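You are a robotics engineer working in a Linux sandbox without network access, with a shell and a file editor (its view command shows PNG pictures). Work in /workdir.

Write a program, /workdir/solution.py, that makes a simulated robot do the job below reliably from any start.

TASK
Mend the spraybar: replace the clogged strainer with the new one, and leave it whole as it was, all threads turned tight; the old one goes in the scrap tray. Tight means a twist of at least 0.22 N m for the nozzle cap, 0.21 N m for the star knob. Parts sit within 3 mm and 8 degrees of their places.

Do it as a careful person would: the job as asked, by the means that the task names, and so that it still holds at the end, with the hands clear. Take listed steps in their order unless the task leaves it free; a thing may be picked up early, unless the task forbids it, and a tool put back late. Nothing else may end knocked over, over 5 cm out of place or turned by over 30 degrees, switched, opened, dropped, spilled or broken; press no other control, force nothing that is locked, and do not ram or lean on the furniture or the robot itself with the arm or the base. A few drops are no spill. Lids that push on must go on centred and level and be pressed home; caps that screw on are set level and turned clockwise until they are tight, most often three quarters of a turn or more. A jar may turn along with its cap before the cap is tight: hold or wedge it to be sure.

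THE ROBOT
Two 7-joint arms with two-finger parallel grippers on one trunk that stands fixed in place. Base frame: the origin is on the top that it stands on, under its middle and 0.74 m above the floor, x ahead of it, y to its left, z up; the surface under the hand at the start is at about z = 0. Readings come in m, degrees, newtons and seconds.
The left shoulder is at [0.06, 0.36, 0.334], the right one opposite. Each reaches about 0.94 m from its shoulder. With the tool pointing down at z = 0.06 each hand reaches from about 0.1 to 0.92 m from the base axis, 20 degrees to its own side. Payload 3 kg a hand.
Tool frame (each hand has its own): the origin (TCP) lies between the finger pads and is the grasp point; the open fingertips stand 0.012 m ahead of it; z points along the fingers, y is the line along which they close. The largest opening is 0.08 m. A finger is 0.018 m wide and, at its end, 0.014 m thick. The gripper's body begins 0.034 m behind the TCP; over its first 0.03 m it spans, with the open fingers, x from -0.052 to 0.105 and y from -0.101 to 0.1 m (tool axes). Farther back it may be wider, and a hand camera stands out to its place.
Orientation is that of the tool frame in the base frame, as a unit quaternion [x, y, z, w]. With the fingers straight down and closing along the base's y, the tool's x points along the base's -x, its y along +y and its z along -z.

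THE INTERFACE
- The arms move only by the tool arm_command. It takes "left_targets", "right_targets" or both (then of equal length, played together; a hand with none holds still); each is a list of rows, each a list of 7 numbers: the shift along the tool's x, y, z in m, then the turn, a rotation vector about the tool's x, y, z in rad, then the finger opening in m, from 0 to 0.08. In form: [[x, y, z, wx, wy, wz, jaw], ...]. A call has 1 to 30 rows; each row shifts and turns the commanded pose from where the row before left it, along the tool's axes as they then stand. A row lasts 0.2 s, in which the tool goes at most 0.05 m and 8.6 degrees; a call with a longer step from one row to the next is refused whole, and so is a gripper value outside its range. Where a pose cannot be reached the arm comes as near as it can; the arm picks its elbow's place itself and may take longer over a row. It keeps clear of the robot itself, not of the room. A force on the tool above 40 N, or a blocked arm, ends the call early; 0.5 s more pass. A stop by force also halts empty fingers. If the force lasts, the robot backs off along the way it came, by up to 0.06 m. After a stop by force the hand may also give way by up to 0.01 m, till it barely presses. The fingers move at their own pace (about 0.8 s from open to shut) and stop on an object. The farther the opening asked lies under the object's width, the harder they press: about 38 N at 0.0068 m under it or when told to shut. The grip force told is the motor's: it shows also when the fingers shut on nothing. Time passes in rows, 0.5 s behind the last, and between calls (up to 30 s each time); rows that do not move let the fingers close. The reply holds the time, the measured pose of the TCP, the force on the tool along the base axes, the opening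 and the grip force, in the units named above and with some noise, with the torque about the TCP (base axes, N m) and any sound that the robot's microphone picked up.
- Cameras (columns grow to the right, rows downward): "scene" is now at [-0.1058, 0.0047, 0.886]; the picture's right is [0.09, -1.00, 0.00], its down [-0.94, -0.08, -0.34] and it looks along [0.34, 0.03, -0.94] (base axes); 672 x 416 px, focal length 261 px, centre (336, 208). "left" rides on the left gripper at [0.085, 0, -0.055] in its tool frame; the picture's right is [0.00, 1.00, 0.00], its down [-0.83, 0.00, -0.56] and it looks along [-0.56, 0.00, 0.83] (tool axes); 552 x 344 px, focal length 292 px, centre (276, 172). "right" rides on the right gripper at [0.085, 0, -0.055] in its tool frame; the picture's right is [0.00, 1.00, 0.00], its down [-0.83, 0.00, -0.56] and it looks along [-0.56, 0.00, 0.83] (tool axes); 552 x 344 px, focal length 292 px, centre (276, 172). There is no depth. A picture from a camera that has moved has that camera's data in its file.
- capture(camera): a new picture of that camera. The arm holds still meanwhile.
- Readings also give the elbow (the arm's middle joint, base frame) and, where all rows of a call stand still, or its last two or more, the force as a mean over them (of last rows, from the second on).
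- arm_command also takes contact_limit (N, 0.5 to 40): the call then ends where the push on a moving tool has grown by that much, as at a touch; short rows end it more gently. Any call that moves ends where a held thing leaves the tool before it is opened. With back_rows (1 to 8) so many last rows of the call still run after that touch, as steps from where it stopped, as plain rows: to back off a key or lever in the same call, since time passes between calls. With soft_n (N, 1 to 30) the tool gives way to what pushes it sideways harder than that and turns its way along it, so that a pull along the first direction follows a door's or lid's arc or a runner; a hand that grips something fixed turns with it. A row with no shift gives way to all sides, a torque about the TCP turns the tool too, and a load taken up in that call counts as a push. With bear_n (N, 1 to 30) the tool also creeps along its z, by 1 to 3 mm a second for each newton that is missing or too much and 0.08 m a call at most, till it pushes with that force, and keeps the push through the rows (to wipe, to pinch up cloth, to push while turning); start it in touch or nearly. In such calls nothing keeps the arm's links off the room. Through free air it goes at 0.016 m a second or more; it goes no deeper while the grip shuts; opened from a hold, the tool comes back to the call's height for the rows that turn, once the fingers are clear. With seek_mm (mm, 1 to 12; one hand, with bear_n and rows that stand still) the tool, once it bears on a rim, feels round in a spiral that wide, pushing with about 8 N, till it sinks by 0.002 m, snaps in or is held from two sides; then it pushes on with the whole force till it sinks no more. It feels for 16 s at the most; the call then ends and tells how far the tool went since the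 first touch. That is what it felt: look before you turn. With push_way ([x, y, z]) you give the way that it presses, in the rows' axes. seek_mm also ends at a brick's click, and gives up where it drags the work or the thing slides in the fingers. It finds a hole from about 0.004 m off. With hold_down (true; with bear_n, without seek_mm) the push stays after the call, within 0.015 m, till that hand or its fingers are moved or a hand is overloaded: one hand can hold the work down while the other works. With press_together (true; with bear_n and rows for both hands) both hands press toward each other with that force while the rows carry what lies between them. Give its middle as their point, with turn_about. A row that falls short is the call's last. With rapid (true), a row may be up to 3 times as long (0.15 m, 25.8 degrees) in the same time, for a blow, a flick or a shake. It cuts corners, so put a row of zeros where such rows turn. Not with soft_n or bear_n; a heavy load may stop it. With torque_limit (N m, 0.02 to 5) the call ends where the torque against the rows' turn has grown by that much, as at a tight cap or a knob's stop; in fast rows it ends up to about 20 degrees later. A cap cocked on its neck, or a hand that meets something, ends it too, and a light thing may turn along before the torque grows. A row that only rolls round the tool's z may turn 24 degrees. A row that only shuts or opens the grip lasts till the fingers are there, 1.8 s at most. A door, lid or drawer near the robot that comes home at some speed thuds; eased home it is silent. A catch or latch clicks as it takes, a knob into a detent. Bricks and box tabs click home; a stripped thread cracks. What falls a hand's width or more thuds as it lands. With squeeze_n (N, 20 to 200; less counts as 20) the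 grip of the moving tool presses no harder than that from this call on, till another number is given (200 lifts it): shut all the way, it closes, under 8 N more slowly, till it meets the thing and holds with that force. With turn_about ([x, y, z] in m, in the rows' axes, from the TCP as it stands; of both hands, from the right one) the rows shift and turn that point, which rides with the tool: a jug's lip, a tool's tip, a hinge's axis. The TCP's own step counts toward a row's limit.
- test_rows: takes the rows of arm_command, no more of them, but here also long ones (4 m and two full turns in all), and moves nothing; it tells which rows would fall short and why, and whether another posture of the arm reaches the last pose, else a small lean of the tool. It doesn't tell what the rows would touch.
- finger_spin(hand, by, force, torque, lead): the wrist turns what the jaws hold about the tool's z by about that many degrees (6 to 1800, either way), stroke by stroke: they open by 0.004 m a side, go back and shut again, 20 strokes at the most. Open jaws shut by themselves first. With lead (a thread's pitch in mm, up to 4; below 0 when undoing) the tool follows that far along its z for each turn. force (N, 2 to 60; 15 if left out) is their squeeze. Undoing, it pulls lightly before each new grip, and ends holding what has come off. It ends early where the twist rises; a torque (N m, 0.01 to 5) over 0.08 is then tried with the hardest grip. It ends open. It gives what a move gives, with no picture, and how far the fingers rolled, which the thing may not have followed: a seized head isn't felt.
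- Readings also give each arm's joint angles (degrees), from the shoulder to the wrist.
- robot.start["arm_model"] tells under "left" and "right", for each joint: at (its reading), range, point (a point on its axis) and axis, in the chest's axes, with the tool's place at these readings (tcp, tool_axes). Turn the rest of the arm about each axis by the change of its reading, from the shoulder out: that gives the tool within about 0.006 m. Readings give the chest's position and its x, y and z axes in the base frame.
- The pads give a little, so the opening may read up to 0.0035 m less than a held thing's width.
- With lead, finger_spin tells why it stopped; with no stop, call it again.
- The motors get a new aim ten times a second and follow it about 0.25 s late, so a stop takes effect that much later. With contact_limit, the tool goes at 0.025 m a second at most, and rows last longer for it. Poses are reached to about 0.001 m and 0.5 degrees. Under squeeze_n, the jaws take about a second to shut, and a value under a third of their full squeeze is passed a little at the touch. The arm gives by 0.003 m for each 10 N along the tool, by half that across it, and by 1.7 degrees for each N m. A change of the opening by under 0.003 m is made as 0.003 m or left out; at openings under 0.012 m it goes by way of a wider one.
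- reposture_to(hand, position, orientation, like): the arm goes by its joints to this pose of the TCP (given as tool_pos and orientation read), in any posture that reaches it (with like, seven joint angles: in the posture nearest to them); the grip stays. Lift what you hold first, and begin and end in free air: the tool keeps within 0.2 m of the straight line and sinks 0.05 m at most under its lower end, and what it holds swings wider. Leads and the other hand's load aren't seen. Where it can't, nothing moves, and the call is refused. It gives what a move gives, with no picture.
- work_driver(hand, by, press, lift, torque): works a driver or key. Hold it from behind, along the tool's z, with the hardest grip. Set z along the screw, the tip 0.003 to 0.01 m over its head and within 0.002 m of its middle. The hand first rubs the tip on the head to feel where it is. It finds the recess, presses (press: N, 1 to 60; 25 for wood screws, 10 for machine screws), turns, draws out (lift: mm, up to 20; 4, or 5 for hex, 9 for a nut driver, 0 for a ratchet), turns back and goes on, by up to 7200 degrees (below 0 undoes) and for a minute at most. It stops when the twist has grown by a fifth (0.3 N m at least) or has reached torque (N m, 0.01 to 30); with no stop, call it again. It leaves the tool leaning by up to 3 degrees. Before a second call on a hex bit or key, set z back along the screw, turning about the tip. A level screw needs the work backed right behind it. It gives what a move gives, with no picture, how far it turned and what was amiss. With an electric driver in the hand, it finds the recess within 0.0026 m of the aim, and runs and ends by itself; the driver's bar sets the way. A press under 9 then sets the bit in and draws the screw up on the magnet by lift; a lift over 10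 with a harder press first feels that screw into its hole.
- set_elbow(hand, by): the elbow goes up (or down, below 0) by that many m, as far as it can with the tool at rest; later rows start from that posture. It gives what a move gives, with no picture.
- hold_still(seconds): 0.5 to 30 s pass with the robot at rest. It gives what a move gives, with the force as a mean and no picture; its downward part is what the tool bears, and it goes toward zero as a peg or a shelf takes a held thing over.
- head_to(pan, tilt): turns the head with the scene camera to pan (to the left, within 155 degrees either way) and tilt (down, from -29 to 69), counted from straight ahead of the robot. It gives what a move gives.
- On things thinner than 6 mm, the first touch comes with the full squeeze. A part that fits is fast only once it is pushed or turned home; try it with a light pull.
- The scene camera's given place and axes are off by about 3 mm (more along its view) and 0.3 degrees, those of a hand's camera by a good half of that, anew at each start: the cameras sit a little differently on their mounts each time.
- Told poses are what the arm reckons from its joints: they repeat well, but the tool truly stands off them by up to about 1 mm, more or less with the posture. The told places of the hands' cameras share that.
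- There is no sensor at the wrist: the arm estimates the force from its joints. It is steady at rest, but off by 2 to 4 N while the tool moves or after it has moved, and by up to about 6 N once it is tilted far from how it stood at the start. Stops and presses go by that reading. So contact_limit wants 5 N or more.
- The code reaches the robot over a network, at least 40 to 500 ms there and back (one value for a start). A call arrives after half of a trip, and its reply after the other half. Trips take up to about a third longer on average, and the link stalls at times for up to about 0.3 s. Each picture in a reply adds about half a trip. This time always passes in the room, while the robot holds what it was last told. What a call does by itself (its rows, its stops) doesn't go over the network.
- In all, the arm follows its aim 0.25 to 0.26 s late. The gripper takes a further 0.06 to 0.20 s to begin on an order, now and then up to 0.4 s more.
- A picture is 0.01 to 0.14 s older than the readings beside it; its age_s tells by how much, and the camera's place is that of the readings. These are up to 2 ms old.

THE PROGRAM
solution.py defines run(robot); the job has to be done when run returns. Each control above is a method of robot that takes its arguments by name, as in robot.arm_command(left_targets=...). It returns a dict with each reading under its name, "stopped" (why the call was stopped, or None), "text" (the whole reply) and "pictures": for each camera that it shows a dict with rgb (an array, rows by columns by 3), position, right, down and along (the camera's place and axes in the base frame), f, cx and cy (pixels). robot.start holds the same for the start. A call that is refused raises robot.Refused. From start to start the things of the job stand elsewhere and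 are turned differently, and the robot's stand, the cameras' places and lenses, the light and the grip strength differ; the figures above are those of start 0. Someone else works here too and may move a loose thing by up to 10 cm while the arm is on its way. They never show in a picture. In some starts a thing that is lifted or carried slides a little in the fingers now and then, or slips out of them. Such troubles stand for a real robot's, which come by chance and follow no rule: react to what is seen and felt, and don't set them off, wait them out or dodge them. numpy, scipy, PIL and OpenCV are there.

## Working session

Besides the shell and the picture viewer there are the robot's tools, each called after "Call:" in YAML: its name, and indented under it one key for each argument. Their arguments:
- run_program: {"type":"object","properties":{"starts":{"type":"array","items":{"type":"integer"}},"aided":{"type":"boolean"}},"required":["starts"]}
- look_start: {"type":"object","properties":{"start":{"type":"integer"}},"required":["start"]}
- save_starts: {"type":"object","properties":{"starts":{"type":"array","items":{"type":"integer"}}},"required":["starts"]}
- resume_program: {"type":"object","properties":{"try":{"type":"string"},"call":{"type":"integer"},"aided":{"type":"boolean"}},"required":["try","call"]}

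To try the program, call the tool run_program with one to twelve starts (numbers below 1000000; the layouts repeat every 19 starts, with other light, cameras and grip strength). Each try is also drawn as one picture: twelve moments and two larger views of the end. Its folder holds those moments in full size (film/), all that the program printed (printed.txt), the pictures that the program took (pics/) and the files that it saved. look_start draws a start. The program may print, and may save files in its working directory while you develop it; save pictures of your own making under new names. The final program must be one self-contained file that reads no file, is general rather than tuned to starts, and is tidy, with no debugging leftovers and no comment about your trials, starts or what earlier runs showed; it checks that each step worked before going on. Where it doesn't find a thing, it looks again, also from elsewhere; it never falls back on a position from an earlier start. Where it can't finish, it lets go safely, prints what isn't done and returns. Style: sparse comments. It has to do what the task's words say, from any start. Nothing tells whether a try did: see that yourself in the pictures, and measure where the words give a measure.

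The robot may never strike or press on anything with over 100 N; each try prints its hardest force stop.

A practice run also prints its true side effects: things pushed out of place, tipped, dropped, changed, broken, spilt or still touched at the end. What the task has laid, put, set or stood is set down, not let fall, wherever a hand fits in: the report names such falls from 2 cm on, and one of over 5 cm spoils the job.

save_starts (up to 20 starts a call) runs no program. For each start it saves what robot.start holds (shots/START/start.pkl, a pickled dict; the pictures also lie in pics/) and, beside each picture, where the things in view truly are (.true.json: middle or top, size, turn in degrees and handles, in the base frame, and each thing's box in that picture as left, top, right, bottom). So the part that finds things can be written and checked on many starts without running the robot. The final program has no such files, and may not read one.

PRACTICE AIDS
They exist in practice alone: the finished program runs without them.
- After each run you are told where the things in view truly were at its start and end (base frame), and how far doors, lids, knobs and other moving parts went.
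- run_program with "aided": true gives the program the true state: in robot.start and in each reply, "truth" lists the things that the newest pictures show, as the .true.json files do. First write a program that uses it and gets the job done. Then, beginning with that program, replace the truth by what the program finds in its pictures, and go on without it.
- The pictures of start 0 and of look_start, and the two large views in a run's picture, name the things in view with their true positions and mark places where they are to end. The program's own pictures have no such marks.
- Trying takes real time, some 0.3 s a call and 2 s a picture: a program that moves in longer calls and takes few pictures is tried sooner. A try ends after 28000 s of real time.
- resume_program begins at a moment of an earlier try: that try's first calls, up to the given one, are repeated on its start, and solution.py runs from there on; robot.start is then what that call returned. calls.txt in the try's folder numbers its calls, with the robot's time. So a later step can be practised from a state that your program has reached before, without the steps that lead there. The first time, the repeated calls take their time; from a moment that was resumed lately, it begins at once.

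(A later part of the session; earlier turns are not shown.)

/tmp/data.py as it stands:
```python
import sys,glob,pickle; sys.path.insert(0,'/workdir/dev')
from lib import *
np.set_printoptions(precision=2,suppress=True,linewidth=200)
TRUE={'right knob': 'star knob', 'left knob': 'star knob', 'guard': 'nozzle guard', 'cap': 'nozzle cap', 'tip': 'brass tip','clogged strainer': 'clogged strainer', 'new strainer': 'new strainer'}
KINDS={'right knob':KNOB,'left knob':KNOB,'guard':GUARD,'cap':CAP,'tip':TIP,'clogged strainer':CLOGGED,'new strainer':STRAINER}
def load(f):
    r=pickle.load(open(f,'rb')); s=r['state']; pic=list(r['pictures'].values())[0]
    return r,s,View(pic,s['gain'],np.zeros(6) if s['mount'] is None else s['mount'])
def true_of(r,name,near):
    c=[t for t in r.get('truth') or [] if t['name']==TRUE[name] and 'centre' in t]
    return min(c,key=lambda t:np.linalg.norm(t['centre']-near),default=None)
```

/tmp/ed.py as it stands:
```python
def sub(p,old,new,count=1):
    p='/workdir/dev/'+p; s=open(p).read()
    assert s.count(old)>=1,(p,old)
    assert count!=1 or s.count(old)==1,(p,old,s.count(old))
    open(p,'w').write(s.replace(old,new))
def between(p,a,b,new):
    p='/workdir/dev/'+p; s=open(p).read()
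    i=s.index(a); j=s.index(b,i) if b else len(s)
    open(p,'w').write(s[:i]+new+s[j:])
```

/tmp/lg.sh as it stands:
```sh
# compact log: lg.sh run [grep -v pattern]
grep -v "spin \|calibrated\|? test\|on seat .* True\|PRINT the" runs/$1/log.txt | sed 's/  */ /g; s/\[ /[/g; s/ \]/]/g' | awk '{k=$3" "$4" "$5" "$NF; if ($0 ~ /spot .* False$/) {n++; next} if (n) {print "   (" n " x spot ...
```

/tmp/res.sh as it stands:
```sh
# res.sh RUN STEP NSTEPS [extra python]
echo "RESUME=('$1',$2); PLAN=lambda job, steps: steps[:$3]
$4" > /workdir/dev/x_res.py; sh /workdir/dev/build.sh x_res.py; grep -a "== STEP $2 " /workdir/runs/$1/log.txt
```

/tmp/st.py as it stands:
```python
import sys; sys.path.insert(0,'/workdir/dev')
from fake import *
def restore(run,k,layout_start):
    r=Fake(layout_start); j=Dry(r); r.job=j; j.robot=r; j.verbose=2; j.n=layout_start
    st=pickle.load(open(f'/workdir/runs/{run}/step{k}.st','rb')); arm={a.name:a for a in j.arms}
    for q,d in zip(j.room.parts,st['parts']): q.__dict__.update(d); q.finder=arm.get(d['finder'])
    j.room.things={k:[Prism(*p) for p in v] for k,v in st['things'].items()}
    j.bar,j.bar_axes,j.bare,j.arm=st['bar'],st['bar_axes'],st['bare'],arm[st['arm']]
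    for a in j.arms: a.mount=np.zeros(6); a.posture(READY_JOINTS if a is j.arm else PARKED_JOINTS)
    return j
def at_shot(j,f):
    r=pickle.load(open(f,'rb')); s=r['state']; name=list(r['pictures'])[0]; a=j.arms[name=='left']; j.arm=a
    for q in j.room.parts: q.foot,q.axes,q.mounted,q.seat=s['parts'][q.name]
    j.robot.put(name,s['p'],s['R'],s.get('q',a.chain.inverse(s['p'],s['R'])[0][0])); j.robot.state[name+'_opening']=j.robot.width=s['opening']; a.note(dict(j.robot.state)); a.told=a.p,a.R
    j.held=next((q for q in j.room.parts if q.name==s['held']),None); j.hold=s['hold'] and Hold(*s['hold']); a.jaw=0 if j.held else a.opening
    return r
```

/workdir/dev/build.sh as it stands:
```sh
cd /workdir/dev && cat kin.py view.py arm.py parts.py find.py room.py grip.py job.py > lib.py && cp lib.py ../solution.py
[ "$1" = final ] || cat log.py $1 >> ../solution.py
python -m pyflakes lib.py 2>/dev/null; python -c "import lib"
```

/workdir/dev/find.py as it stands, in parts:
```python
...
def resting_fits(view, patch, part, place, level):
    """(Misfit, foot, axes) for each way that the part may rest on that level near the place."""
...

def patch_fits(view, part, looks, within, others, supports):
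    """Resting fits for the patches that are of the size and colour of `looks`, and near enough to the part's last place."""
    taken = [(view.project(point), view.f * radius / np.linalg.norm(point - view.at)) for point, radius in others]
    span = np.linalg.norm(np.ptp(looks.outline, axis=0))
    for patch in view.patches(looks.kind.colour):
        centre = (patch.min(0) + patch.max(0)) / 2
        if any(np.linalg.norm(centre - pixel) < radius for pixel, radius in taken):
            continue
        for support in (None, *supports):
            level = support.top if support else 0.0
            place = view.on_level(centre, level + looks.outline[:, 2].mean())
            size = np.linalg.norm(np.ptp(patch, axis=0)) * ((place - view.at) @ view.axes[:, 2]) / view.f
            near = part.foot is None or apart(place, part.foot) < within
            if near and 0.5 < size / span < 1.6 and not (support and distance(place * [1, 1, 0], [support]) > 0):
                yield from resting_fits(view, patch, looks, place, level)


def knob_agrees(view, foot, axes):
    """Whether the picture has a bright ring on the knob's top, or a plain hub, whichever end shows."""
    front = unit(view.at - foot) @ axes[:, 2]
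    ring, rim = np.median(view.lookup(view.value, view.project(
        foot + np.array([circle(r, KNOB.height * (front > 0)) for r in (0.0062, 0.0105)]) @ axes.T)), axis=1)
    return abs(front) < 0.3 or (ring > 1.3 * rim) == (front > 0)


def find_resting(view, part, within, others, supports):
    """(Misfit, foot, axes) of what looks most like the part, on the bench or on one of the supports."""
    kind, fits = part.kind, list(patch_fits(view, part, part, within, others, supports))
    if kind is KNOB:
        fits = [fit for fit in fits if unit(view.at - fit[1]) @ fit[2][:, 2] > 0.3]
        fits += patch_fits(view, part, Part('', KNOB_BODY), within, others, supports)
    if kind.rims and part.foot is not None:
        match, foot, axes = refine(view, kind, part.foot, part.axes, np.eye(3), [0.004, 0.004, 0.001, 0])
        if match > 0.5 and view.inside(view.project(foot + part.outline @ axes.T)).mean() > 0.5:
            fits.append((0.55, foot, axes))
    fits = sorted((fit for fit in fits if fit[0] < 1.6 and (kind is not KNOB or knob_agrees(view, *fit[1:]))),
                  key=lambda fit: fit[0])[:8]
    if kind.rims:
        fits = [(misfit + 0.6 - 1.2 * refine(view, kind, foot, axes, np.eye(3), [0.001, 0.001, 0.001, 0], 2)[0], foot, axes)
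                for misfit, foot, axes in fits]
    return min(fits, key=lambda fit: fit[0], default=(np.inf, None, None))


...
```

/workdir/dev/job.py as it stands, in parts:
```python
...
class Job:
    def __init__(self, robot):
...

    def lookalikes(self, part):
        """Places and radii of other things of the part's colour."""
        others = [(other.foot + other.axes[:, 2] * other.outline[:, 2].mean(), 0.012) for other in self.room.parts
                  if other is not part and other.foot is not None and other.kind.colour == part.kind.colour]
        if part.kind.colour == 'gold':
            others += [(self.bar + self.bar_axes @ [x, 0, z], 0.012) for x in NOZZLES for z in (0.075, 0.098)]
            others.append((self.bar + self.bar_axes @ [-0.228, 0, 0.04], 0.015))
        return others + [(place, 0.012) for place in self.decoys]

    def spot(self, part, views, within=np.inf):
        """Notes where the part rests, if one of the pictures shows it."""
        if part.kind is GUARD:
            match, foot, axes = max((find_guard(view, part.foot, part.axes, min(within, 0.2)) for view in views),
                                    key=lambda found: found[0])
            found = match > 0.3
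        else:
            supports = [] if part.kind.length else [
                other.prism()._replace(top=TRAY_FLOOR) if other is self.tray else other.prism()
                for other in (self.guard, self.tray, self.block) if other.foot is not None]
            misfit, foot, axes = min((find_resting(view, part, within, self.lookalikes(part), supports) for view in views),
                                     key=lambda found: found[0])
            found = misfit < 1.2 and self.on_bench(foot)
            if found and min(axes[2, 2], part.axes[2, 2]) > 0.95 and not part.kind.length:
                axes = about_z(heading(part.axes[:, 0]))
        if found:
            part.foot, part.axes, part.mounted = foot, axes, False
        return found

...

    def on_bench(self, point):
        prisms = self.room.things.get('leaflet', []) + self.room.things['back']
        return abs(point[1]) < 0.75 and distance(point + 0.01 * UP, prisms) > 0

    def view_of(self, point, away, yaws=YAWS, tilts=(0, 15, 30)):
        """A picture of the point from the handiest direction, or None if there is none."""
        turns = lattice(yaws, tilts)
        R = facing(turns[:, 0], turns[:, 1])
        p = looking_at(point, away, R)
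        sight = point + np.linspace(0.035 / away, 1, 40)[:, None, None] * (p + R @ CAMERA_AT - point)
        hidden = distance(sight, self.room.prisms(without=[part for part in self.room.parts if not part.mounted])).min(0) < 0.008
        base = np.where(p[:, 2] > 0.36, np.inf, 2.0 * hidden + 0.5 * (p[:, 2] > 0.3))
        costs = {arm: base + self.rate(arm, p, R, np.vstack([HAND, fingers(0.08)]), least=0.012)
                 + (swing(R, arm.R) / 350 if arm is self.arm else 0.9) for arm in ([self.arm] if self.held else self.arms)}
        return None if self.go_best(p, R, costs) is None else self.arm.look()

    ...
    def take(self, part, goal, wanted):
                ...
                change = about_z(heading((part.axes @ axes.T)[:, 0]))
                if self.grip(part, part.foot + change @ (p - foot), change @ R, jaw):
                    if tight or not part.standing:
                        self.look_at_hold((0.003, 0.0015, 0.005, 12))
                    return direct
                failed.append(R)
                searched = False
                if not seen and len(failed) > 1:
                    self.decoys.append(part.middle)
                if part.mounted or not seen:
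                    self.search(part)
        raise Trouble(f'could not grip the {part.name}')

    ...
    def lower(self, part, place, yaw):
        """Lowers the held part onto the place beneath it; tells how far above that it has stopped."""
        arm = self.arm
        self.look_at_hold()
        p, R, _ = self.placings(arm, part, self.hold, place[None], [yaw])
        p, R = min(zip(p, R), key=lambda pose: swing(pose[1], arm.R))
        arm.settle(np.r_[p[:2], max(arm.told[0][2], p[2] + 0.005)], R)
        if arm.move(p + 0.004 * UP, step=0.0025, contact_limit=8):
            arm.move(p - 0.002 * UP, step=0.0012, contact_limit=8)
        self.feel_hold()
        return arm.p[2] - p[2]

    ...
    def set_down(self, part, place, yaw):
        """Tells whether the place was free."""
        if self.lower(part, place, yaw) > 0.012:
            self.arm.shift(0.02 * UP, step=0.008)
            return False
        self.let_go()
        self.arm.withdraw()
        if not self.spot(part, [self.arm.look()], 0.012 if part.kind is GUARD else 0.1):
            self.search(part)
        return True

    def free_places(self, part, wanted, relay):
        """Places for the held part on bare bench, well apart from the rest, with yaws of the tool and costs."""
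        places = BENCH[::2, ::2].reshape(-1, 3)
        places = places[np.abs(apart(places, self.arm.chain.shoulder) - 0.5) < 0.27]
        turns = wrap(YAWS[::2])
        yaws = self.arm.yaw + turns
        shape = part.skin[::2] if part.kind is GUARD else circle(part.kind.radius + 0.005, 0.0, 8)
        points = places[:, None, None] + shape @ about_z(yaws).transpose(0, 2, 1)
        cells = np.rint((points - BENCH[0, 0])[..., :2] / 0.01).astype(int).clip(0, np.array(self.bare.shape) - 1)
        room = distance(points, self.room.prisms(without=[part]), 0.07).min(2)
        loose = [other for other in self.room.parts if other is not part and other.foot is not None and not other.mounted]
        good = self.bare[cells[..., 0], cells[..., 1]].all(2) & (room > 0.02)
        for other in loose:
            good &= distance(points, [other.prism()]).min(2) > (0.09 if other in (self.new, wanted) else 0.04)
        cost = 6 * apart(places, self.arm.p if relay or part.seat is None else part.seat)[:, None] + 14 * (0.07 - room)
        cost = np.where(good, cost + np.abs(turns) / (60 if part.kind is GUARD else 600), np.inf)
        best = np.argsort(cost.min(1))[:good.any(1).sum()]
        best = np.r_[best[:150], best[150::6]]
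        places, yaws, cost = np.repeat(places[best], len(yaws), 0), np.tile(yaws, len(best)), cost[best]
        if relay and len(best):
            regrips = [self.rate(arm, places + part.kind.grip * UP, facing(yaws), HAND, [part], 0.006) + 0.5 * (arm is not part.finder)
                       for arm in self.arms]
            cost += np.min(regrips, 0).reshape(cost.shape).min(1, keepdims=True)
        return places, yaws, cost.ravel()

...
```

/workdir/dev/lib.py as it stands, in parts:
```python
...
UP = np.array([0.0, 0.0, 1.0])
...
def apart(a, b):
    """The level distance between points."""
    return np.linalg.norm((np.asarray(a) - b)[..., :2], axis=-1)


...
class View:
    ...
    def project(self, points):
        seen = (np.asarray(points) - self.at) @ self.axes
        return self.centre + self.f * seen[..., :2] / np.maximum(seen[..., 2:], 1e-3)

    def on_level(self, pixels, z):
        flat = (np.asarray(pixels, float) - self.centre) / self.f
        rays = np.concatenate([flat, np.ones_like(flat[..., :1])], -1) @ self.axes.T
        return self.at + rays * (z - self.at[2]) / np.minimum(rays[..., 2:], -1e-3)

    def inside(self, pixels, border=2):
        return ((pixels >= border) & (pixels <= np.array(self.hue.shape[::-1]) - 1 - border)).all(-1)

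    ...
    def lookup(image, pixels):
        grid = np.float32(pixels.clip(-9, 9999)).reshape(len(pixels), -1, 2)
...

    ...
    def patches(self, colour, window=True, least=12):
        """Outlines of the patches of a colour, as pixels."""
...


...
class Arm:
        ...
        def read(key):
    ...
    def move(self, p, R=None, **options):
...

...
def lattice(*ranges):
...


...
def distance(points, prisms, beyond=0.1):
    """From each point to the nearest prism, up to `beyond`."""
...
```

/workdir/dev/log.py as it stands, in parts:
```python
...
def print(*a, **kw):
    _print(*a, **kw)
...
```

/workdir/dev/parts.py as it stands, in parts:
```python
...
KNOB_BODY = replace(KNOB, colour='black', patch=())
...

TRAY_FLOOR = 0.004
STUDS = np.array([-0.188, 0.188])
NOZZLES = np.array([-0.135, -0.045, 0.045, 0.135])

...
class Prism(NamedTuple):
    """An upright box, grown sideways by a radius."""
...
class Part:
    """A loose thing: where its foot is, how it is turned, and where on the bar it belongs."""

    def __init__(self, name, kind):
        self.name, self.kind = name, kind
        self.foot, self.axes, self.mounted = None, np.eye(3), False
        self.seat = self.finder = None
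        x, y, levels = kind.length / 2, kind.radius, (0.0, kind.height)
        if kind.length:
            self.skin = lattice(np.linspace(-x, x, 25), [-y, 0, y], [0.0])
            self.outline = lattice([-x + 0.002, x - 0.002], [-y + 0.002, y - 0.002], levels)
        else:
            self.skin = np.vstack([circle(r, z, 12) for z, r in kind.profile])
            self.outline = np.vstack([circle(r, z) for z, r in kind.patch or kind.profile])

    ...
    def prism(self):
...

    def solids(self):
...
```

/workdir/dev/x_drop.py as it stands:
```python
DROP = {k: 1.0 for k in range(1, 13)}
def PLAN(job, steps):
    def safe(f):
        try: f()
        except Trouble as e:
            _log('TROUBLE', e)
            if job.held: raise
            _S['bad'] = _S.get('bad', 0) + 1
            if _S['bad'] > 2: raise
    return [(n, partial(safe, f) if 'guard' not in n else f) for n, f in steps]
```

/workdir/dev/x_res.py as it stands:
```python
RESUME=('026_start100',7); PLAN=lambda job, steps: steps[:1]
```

View /tmp/o.png

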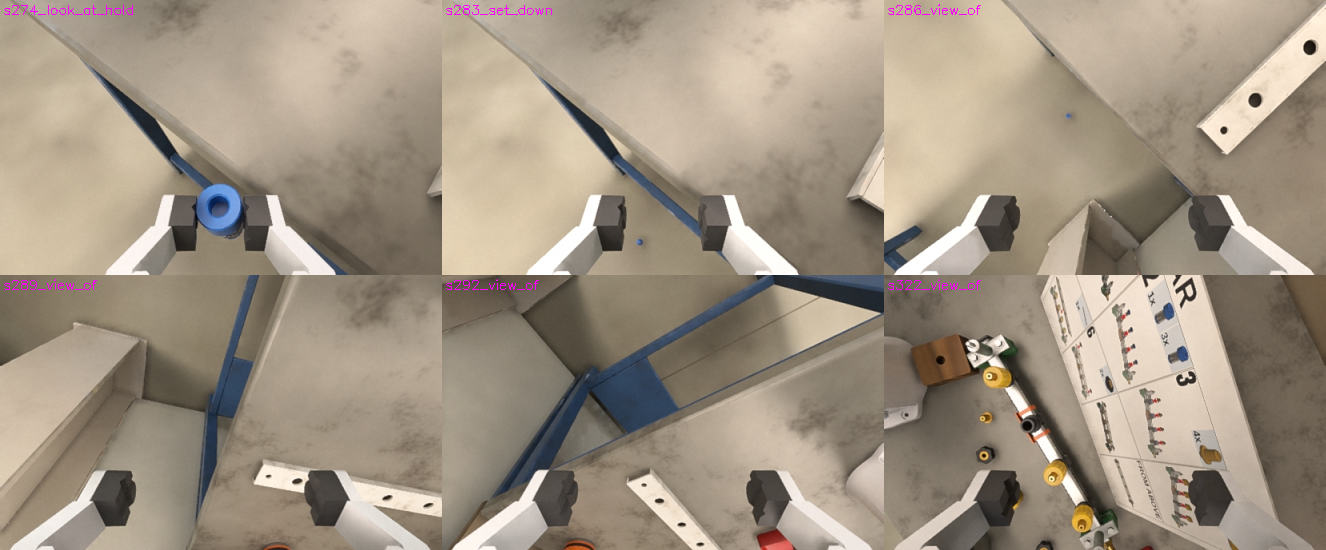

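```bash
cd /workdir && export OMP_NUM_THREADS=1 && cat > /tmp/t6.py <<'E'
exec(open('/tmp/data.py').read())
from PIL import Image
r,s,v=load('runs/029_start106/s286_view_of.pkl'); print(v.on_level(np.array([[170,31],[382,225]]),0.0)-s['bar'][0])
tiles=[]
for run in ('026_start106','026_start97','026_start104','026_start109'):
    fs=sorted(glob.glob(f'runs/{run}/s*_survey.pkl')); bar=load(sorted(glob.glob(f'runs/{run}/s*.pkl'))[-1])[1]['bar'][0]; print(run,bar)
    G=lattice(np.arange(0.6,-0.45,-0.003),np.arange(0.9,-0.9,-0.003),[0]).reshape(350,600,3)+bar
    im=np.zeros((350,600,3),np.float32)
    for f in fs:
        v=load(f)[2]; px=v.project(G); ok=v.inside(px)&(px[...,1]<245); im[ok]=v.lookup(v.rgb,px)[ok]
    im=np.uint8(im.clip(0,1)*255); im[::4,[50,550]]=(255,0,255); tiles.append(im)
Image.fromarray(np.vstack([np.hstack(tiles[:2]),np.hstack(tiles[2:])])).save('/tmp/o.png')
E
python /tmp/t6.py
```

```text
[[-0.09 -0.76  0.  ]
 [ 0.2  -0.74  0.  ]]
026_start106 [0.26 0.1  0.  ]
026_start97 [0.31 0.1  0.  ]
026_start104 [0.26 0.1  0.  ]
026_start109 [ 0.21 -0.    0.  ]
```

View /tmp/o.png

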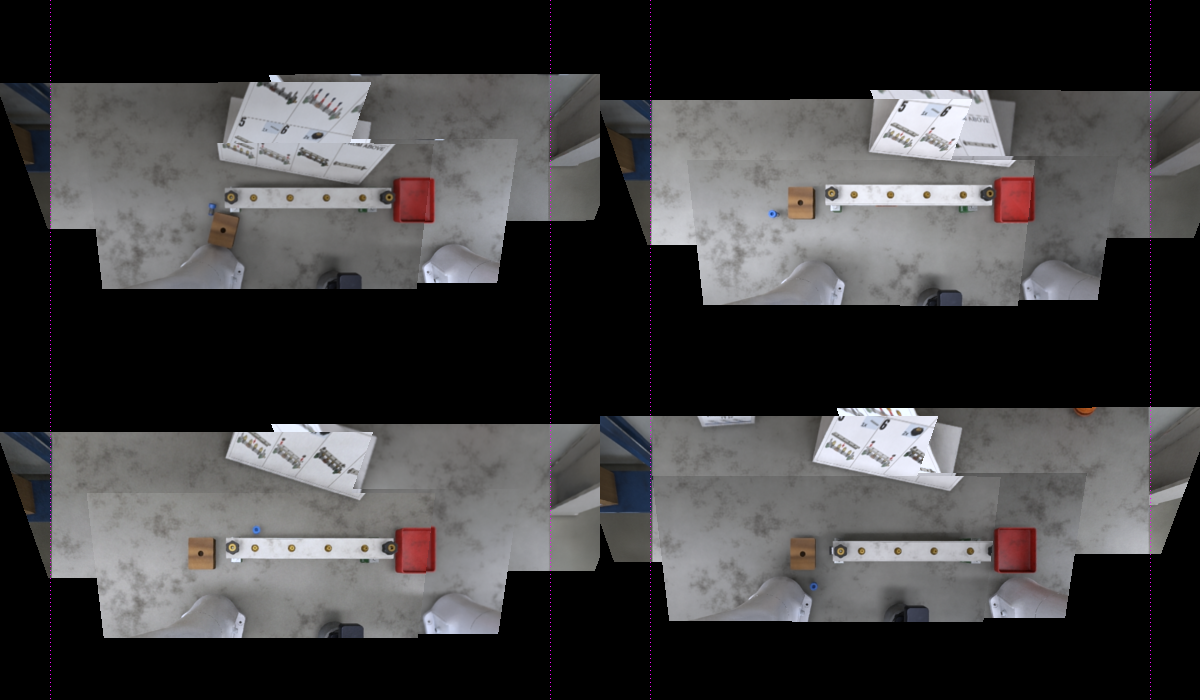

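```bash
cd /workdir && export OMP_NUM_THREADS=1 && python - <<'E'
exec(open('/tmp/ed.py').read())
sub('parts.py',"TRAY_FLOOR = 0.004\n","TRAY_FLOOR = 0.004\nBENCH_HALF = 0.75\n")
between('find.py',"def patch_fits(","def knob_agrees(",'''def patch_fits(view, looks, within, solids, supports):
    """Resting fits for the patches of the part's colour and size that are near its last place and not on known solids."""
    span = np.linalg.norm(np.ptp(looks.outline, axis=0))
    for patch in view.patches(looks.kind.colour):
        for support in (None, *supports):
            level = support.top if support else 0.0
            place = view.on_level((patch.min(0) + patch.max(0)) / 2, level + looks.outline[:, 2].mean())
            size = np.linalg.norm(np.ptp(patch, axis=0)) * ((place - view.at) @ view.axes[:, 2]) / view.f
            if (0.5 < size / span < 1.6 and (looks.foot is None or apart(place, looks.foot) < within)
                    and not (support and distance(place * [1, 1, 0], [support]))
                    and distance(np.linspace(view.at, place, 80), solids, 0.001).all()):
                yield from resting_fits(view, patch, looks, place, level)


''')
sub('find.py',"def find_resting(view, part, within, others, supports):","def find_resting(view, part, within, solids, supports):")
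sub('find.py',"list(patch_fits(view, part, part, within, others, supports))","list(patch_fits(view, part, within, solids, supports))")
sub('find.py',"patch_fits(view, part, Part('', KNOB_BODY), within, others, supports)","patch_fits(view, Part(part.name, KNOB_BODY, part.foot), within, solids, supports)")
sub('parts.py','''    def __init__(self, name, kind):
        self.name, self.kind = name, kind
        self.foot, self.axes, self.mounted = None, np.eye(3), False''','''    def __init__(self, name, kind, foot=None):
        self.name, self.kind = name, kind
        self.foot, self.axes, self.mounted = foot, np.eye(3), False''')
between('job.py',"    def lookalikes(","    def spot(",'''    def lookalikes(self, part):
        """Solids that may show patches of the part's colour."""
        alike = part.kind.colour in ('gold', 'brown')
        prisms = self.room.prisms(without=[part, self.held] if alike else [*self.room.parts, 'bar', 'necks', 'nozzles'])
        ends = [Prism(self.bar + side * (BENCH_HALF + 2) * self.bar_axes[:, 0], 0.04, self.bar_axes, (2, 4)) for side in (-1, 1)]
        return [prism for prism in prisms if not prism.bottom] + ends + self.decoys

''')
sub('job.py',"found = misfit < 1.2 and self.on_bench(foot)","found = misfit < 1.2")
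between('job.py',"    def on_bench(","    def view_of(","")
sub('job.py',"self.decoys.append(part.middle)","self.decoys.append(part.prism())")
sub('job.py','''        loose = [other for other in self.room.parts if other is not part and other.foot is not None and not other.mounted]
        good = self.bare[cells[..., 0], cells[..., 1]].all(2) & (room > 0.02)
''','''        loose = [other for other in self.room.parts if other is not part and other.foot is not None and not other.mounted]
        inland = np.abs((places - self.bar) @ self.bar_axes[:, 0]) < BENCH_HALF - 0.2
        good = self.bare[cells[..., 0], cells[..., 1]].all(2) & (room > 0.02) & inland[:, None]
''')
sub('job.py',"arm.move(p - 0.002 * UP, step=0.0012, contact_limit=8)","arm.move(p - 0.006 * UP, step=0.0012, contact_limit=8)")
sub('job.py','''        """Tells whether the place was free."""
        if self.lower(part, place, yaw) > 0.012:''','''        """Tells whether the place was free and bore the part."""
        if not -0.005 < self.lower(part, place, yaw) < 0.012:''')
E
sh dev/build.sh
cat > /tmp/t7.py <<'E'
exec(open('/tmp/st.py').read())
exec(open('/tmp/data.py').read())
import re
for d in sorted(glob.glob('runs/026_*')+glob.glob('runs/024_*')):
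    run=d.split('/')[1]; n=int(run.split('start')[1]); j=restore(run,1,n%19); views=[load(f)[2] for f in sorted(glob.glob(d+'/s*_survey.pkl'))]
    out=[]
    for part in (j.tray,j.block,j.new):
        old=part.foot; part.foot=None; ok=Job.spot(j,part,views)
        out.append((part.name[:5],ok,old is not None,None if not ok or old is None else round(1e3*np.linalg.norm(old-part.foot),1)))
    print(run,out)
E
python /tmp/t7.py
```

```text
024_start0 [('tray', np.True_, True, np.float64(0.0)), ('block', np.True_, True, np.float64(0.0)), ('new s', np.True_, True, np.float64(0.0))]
024_start18 [('tray', np.True_, True, np.float64(0.0)), ('block', np.True_, True, np.float64(0.0)), ('new s', np.True_, True, np.float64(36.7))]
024_start4 [('tray', np.True_, True, np.float64(0.0)), ('block', np.True_, True, np.float64(0.0)), ('new s', np.True_, True, np.float64(0.0))]
024_start5 [('tray', np.True_, True, np.float64(0.0)), ('block', np.True_, True, np.float64(0.0)), ('new s', np.True_, True, np.float64(0.0))]
026_start100 [('tray', np.True_, True, np.float64(0.0)), ('block', np.True_, True, np.float64(0.0)), ('new s', np.True_, True, np.float64(0.0))]
026_start101 [('tray', np.True_, True, np.float64(0.0)), ('block', np.True_, True, np.float64(0.0)), ('new s', np.True_, True, np.float64(0.0))]
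026_start104 [('tray', np.True_, True, np.float64(0.0)), ('block', np.True_, True, np.float64(0.0)), ('new s', np.True_, True, np.float64(0.0))]
026_start105 [('tray', np.True_, True, np.float64(0.0)), ('block', np.True_, True, np.float64(0.0)), ('new s', np.True_, True, np.float64(0.0))]
026_start106 [('tray', np.True_, True, np.float64(0.0)), ('block', np.True_, True, np.float64(0.0)), ('new s', np.True_, True, np.float64(0.0))]
026_start108 [('tray', np.True_, True, np.float64(0.0)), ('block', np.True_, True, np.float64(0.0)), ('new s', np.True_, True, np.float64(0.0))]
026_start109 [('tray', np.True_, True, np.float64(0.0)), ('block', np.True_, True, np.float64(0.0)), ('new s', np.True_, True, np.float64(0.0))]
026_start110 [('tray', np.True_, True, np.float64(0.0)), ('block', np.True_, True, np.float64(0.0)), ('new s', np.True_, True, np.float64(0.0))]
026_start111 [('tray', np.True_, True, np.float64(0.0)), ('block', np.True_, True, np.float64(0.0)), ('new s', np.True_, True, np.float64(0.0))]
026_start112 [('tray', np.True_, True, np.float64(0.0)), ('block', np.True_, True, np.float64(0.0)), ('new s', np.True_, True, np.float64(0.0))]
026_start97 [('tray', np.True_, True, np.float64(0.0)), ('block', np.True_, True, np.float64(0.0)), ('new s', np.True_, True, np.float64(0.0))]
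026_start98 [('tray', np.True_, True, np.float64(0.0)), ('block', np.True_, True, np.float64(0.0)), ('new s', np.True_, True, np.float64(0.0))]
```

```bash
cd /workdir && export OMP_NUM_THREADS=1 && cat > /tmp/t8.py <<'E'
exec(open('/tmp/st.py').read())
exec(open('/tmp/data.py').read())
d='runs/024_start18'; j=restore('024_start18',1,18); views=[load(f)[2] for f in sorted(glob.glob(d+'/s*_survey.pkl'))]
print(j.new.foot,j.new.axes[:,2]); j.new.foot=None
for v in views: print(find_resting(v,j.new,np.inf,j.lookalikes(j.new),[j.block.prism()])[:2])
E
python /tmp/t8.py; grep -a "spot new" runs/024_start18/log.txt | head; sh /tmp/res.sh 026_start106 7 1
```

```text
[0.15 0.5  0.03] [ 0. -0. -1.]
(inf, None)
(inf, None)
(inf, None)
(np.float64(0.29993170594817387), array([0.16, 0.49, 0.  ]))
[16   28] spot new strainer True [0.152 0.5   0.034] 
[144  659] spot new strainer False
[239  850] spot new strainer True [0.153 0.49  0.   ] err [ 0.2 -0.7  0. ] lean 0/0
[242  852] spot new strainer True [0.153 0.49  0.   ] err [ 0.  -0.7  0. ] lean 0/0
[245  747] == STEP 7 fit the new strainer
```

Call:
resume_program:
  try: "026_start106"
  call: 245
  aided: true

```text
start 106: the program ran to its end; ended at 865 s after 65 calls; force stops 0; side effects: none; picture: runs/031_start106/film.png
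truly, at the start (base frame, m): brass tip middle [0.26, 0.145, 0.09], turned -90.0 degrees; brass tip middle [0.26, 0.055, 0.09], turned -90.0 degrees; brass tip middle [0.26, -0.035, 0.09], turned -90.0 degrees; nozzle guard middle [0.26, 0.1, 0.089], turned -90.0 degrees; nozzle cap middle [0.26, 0.235, 0.075], turned -90.0 degrees; nozzle cap middle [0.26, 0.145, 0.075], turned -90.0 degrees; nozzle cap middle [0.26, 0.055, 0.075], turned -90.0 degrees; nozzle cap middle [0.26, -0.035, 0.075], turned -90.0 degrees; star knob middle [0.26, 0.288, 0.105], turned -90.0 degrees; star knob middle [0.26, -0.088, 0.105], turned -90.0 degrees; penetrating oil can middle [0.69, -0.45, 0.099], turned -96.0 degrees; leaflet middle [0.439, 0.115, 0.133], turned -100.0 degrees
truly, at the end (base frame, m): brass tip middle [0.26, 0.235, 0.09], turned -90.0 degrees; new strainer middle [0.261, 0.145, 0.066], turned 116.0 degrees; brass tip middle [0.178, 0.199, 0.012], turned -59.0 degrees; brass tip middle [0.26, 0.055, 0.09], turned -90.0 degrees; brass tip middle [0.26, -0.035, 0.09], turned -90.0 degrees; nozzle guard middle [0.44, -0.381, 0.007], turned -90.0 degrees; nozzle cap middle [0.26, 0.235, 0.075], turned -90.0 degrees; nozzle cap middle [0.14, 0.04, 0.015], turned 130.0 degrees; nozzle cap middle [0.26, 0.055, 0.075], turned -90.0 degrees; nozzle cap middle [0.26, -0.035, 0.075], turned -90.0 degrees; star knob middle [0.14, 0.14, 0.009], turned 100.0 degrees; star knob middle [0.139, -0.08, 0.009], turned -69.0 degrees; clogged strainer middle [0.256, -0.238, 0.021], turned -105.0 degrees; scrap tray top [0.26, -0.235, 0.004], turned -90.0 degrees; scrap tray middle [0.26, -0.235, 0.014], turned -90.0 degrees; leaflet middle [0.439, 0.115, 0.133], turned -100.0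 degrees
```

```bash
cd /workdir && sh /tmp/lg.sh $(ls runs | tail -1) 200
```

```text
[245 747] == STEP 7 fit the new strainer
[253 771] hover new strainer ('r [0.248 0.357 0.056] yaw 154 tilt -8 roll 12', 'jaw 0.031', 'TIGHT', 'relay')
[254 771] spot new strainer True [0.215 0.366 0.007] err [1.2 -0.9 -0.2] lean 82/82
[263 780] hold new strainer r [0.248 0.359 0.035] yaw 152 tilt -8 roll 12 op 0.0209 dz -16.5 err [1.8 -1.2 0.9] lean 82/82
[273 806] hold new strainer r [0.537 -0.315 0.053] yaw 132 tilt 61 roll -6 op 0.0209 dz -16.6 err [-1. 0.6 0.6] lean 11/11
[282 817] spot new strainer True [0.541 -0.32 0.] err [-0.3 1.4 0.] lean 0/0
[285 827] hover new strainer ('r [0.541 -0.32 0.072] yaw -2 tilt 0 roll -0', 'jaw 0.033', '', '')
[286 827] spot new strainer True [0.54 -0.32 0.] err [0.6 1. 0.] lean 0/0
[298 846] hold new strainer r [0.26 0.144 0.127] yaw -0 tilt -0 roll 0 op 0.0200 dz 0.7 err [-0.1 -0.5 0.8] lean 0/0
[310 865] cpu 15 s
```

```bash
cd /workdir && sh dev/build.sh x_drop.py
```

```text
(no output)
```

Call:
run_program:
  starts: [1,3,7,12,14,17]
  aided: true

```text
start 1: the program ran to its end; ended at 1181 s after 580 calls; force stops 3, the hardest at 113 N; side effects: none; picture: runs/032_start1/film.png
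truly, at the start (base frame, m): brass tip middle [0.31, 0.235, 0.09], turned -90.0 degrees; new strainer middle [0.236, 0.432, 0.017], turned -127.0 degrees; brass tip middle [0.31, 0.145, 0.09], turned -90.0 degrees; brass tip middle [0.31, 0.055, 0.09], turned -90.0 degrees; brass tip middle [0.31, -0.035, 0.09], turned -90.0 degrees; nozzle guard middle [0.31, 0.1, 0.089], turned -90.0 degrees; star knob middle [0.31, 0.288, 0.105], turned -90.0 degrees; star knob middle [0.31, -0.088, 0.105], turned -90.0 degrees; scrap tray top [0.31, -0.235, 0.004], turned -90.0 degrees; leaflet middle [0.523, 0.137, 0.133], turned -101.0 degrees; strainer block middle [0.3, 0.39, 0.015], turned -90.0 degrees; scrap tray middle [0.31, -0.235, 0.014], turned -90.0 degrees
truly, at the end (base frame, m): 
the right knob slipped out
the left knob slipped out
the guard slipped out
the cap slipped out
the tip slipped out
the clogged strainer slipped out
the new strainer slipped out
the tip slipped out
the cap slipped out
the guard slipped out
Stopped: could not grip the guard. Not done: fit the guard; fit the left knob; fit the right knob

start 3: the program ran to its end; ended at 2312 s after 1079 calls; force stops 0; side effects: none; picture: runs/032_start3/film.png
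truly, at the start (base frame, m): brass tip middle [0.21, 0.185, 0.09], turned -90.0 degrees; new strainer middle [0.108, 0.195, 0.017], turned 68.0 degrees; brass tip middle [0.21, 0.095, 0.09], turned -90.0 degrees; brass tip middle [0.21, 0.005, 0.09], turned -90.0 degrees; brass tip middle [0.21, -0.085, 0.09], turned -90.0 degrees; nozzle guard middle [0.21, 0.05, 0.089], turned -90.0 degrees; star knob middle [0.21, 0.238, 0.105], turned -90.0 degrees; star knob middle [0.21, -0.138, 0.105], turned -90.0 degrees; scrap tray top [0.21, -0.285, 0.004], turned -90.0 degrees; penetrating oil can middle [0.64, -0.5, 0.099], turned -96.0 degrees; thread tape box middle [0.64, 0.57, 0.045], turned -86.0 degrees; leaflet middle [0.503, -0.023, 0.133], turned -90.0 degrees; strainer block middle [0.2, 0.34, 0.015], turned -90.0 degrees
truly, at the end (base frame, m): 
the right knob slipped out
the left knob slipped out
the guard slipped out
the cap slipped out
the tip slipped out
the clogged strainer slipped out
the new strainer slipped out
the cap slipped out
Stopped: could not grip the tip. Not done: fit the cap; fit the guard; fit the left knob; fit the right knob

start 7: the program ran to its end; ended at 851 s after 280 calls; force stops 0; side effects: wj clogged was dropped, not set down; picture: runs/032_start7/film.png
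truly, at the start (base frame, m): brass tip middle [0.26, 0.235, 0.09], turned -90.0 degrees; new strainer middle [0.333, 0.275, 0.017], turned -50.0 degrees; brass tip middle [0.26, 0.145, 0.09], turned -90.0 degrees; brass tip middle [0.26, 0.055, 0.09], turned -90.0 degrees; brass tip middle [0.26, -0.035, 0.09], turned -90.0 degrees; nozzle guard middle [0.26, 0.1, 0.089], turned -90.0 degrees; nozzle cap middle [0.26, 0.235, 0.075], turned -90.0 degrees; nozzle cap middle [0.26, 0.145, 0.075], turned -90.0 degrees; nozzle cap middle [0.26, 0.055, 0.075], turned -90.0 degrees; nozzle cap middle [0.26, -0.035, 0.075], turned -90.0 degrees; star knob middle [0.26, 0.288, 0.105], turned -90.0 degrees; star knob middle [0.26, -0.088, 0.105], turned -90.0 degrees; leaflet middle [0.583, 0.174, 0.133], turned -102.0 degrees
truly, at the end (base frame, m): 
the right knob slipped out
the left knob slipped out
the guard slipped out
the cap slipped out
the tip slipped out
the clogged strainer slipped out
Stopped: no hand fits at the left knob. Not done: fit the tip; fit the cap; fit the guard; fit the left knob; fit the right knob

start 12: the program ran to its end; ended at 3012 s after 1759 calls; force stops 0; side effects: none; picture: runs/032_start12/film.png
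truly, at the start (base frame, m): brass tip middle [0.21, 0.185, 0.09], turned -90.0 degrees; new strainer middle [0.27, 0.108, 0.017], turned 20.0 degrees; brass tip middle [0.21, 0.095, 0.09], turned -90.0 degrees; brass tip middle [0.21, 0.005, 0.09], turned -90.0 degrees; brass tip middle [0.21, -0.085, 0.09], turned -90.0 degrees; nozzle guard middle [0.21, 0.05, 0.089], turned -90.0 degrees; nozzle cap middle [0.21, 0.185, 0.075], turned -90.0 degrees; nozzle cap middle [0.21, 0.095, 0.075], turned -90.0 degrees; nozzle cap middle [0.21, 0.005, 0.075], turned -90.0 degrees; nozzle cap middle [0.21, -0.085, 0.075], turned -90.0 degrees; star knob middle [0.21, 0.238, 0.105], turned -90.0 degrees; star knob middle [0.21, -0.138, 0.105], turned -90.0 degrees; scrap tray top [0.21, -0.285, 0.004], turned -90.0 degrees; penetrating oil can middle [0.64, -0.5, 0.099], turned -96.0 degrees; leaflet middle [0.487, -0.018, 0.133], turned -75.0 degrees; scrap tray middle [0.21, -0.285, 0.014], turned -90.0 degrees
truly, at the end (base frame, m): brass tip middle [0.21, 0.185, 0.09], turned -90.0 degrees; brass tip middle [0.21, 0.005, 0.09], turned -90.0 degrees; brass tip middle [0.21, -0.085, 0.09], turned -90.0 degrees; nozzle guard middle [0.21, 0.05, 0.089], turned -90.0 degrees; nozzle cap middle [0.21, 0.185, 0.075], turned -90.0 degrees; nozzle cap middle [0.361, 0.261, 0.015], turned 23.0 degrees; nozzle cap middle [0.21, 0.005, 0.075], turned -90.0 degrees; nozzle cap middle [0.21, -0.085, 0.075], turned -90.0 degrees; star knob middle [0.21, -0.138, 0.105], turned -3.0 degrees; clogged strainer middle [0.231, -0.316, 0.021], turned 117.0 degrees; scrap tray top [0.206, -0.304, 0.004], turned -109.0 degrees; leaflet middle [0.498, -0.014, 0.133], turned -76.0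 degrees
the right knob slipped out
the left knob slipped out
the guard slipped out
the cap slipped out
the tip slipped out
the clogged strainer slipped out
the new strainer slipped out
the tip slipped out
the cap slipped out
the tip slipped out
the tip slipped out
the guard slipped out
the left knob slipped out
the right knob slipped out

start 14: the program ran to its end; ended at 1497 s after 919 calls; force stops 0; side effects: none; picture: runs/032_start14/film.png
truly, at the start (base frame, m): brass tip middle [0.21, 0.135, 0.09], turned -90.0 degrees; new strainer middle [0.108, 0.258, 0.017], turned -23.0 degrees; brass tip middle [0.21, 0.045, 0.09], turned -90.0 degrees; brass tip middle [0.21, -0.045, 0.09], turned -90.0 degrees; brass tip middle [0.21, -0.135, 0.09], turned -90.0 degrees; nozzle guard middle [0.21, 0.0, 0.089], turned -90.0 degrees; star knob middle [0.21, 0.188, 0.105], turned -90.0 degrees; star knob middle [0.21, -0.188, 0.105], turned -90.0 degrees; scrap tray top [0.21, -0.335, 0.004], turned -90.0 degrees; penetrating oil can middle [0.64, -0.55, 0.099], turned -96.0 degrees; leaflet middle [0.525, 0.039, 0.133], turned -102.0 degrees; scrap tray middle [0.21, -0.335, 0.014], turned -90.0 degrees
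truly, at the end (base frame, m): 
the right knob slipped out
the left knob slipped out
the guard slipped out
the cap slipped out
the tip slipped out
the clogged strainer slipped out
the new strainer slipped out
the tip slipped out
the tip slipped out
the guard slipped out
the left knob slipped out
Stopped: could not bring the left knob to its place. Not done: fit the left knob; fit the right knob

start 17: the program ran to its end; ended at 4150 s after 2083 calls; force stops 237, the hardest at 225 N; side effects: none; picture: runs/032_start17/film.png
truly, at the start (base frame, m): new strainer middle [0.362, 0.009, 0.017], turned -93.0 degrees; brass tip middle [0.31, 0.095, 0.09], turned -90.0 degrees; brass tip middle [0.31, 0.005, 0.09], turned -90.0 degrees; brass tip middle [0.31, -0.085, 0.09], turned -90.0 degrees; nozzle guard middle [0.31, 0.05, 0.089], turned -90.0 degrees; star knob middle [0.31, 0.238, 0.105], turned -90.0 degrees; star knob middle [0.31, -0.138, 0.105], turned -90.0 degrees; scrap tray top [0.31, -0.285, 0.004], turned -90.0 degrees; leaflet middle [0.544, -0.046, 0.133], turned -80.0 degrees; scrap tray middle [0.31, -0.285, 0.014], turned -90.0 degrees; penetrating oil can middle [0.74, -0.5, 0.099], turned -96.0 degrees; strainer block middle [0.3, 0.34, 0.015], turned -90.0 degrees
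truly, at the end (base frame, m): new strainer middle [0.361, 0.009, 0.017], turned -93.0 degrees; brass tip middle [0.31, -0.085, 0.09], turned -91.0 degrees; nozzle guard middle [0.415, -0.221, 0.044], turned -38.0 degrees; nozzle cap middle [0.31, -0.085, 0.075], turned -99.0 degrees; clogged strainer middle [0.334, -0.286, 0.021], turned -176.0 degrees; scrap tray top [0.31, -0.285, 0.004], turned -90.0 degrees; leaflet middle [0.598, -0.041, 0.133], turned -81.0 degrees
the right knob slipped out
the left knob slipped out
the guard slipped out
the cap slipped out
the tip slipped out
the clogged strainer slipped out
the tip slipped out
the cap slipped out
the guard slipped out
Stopped: no hand fits at the guard. Not done: fit the guard; fit the left knob; fit the right knob
```

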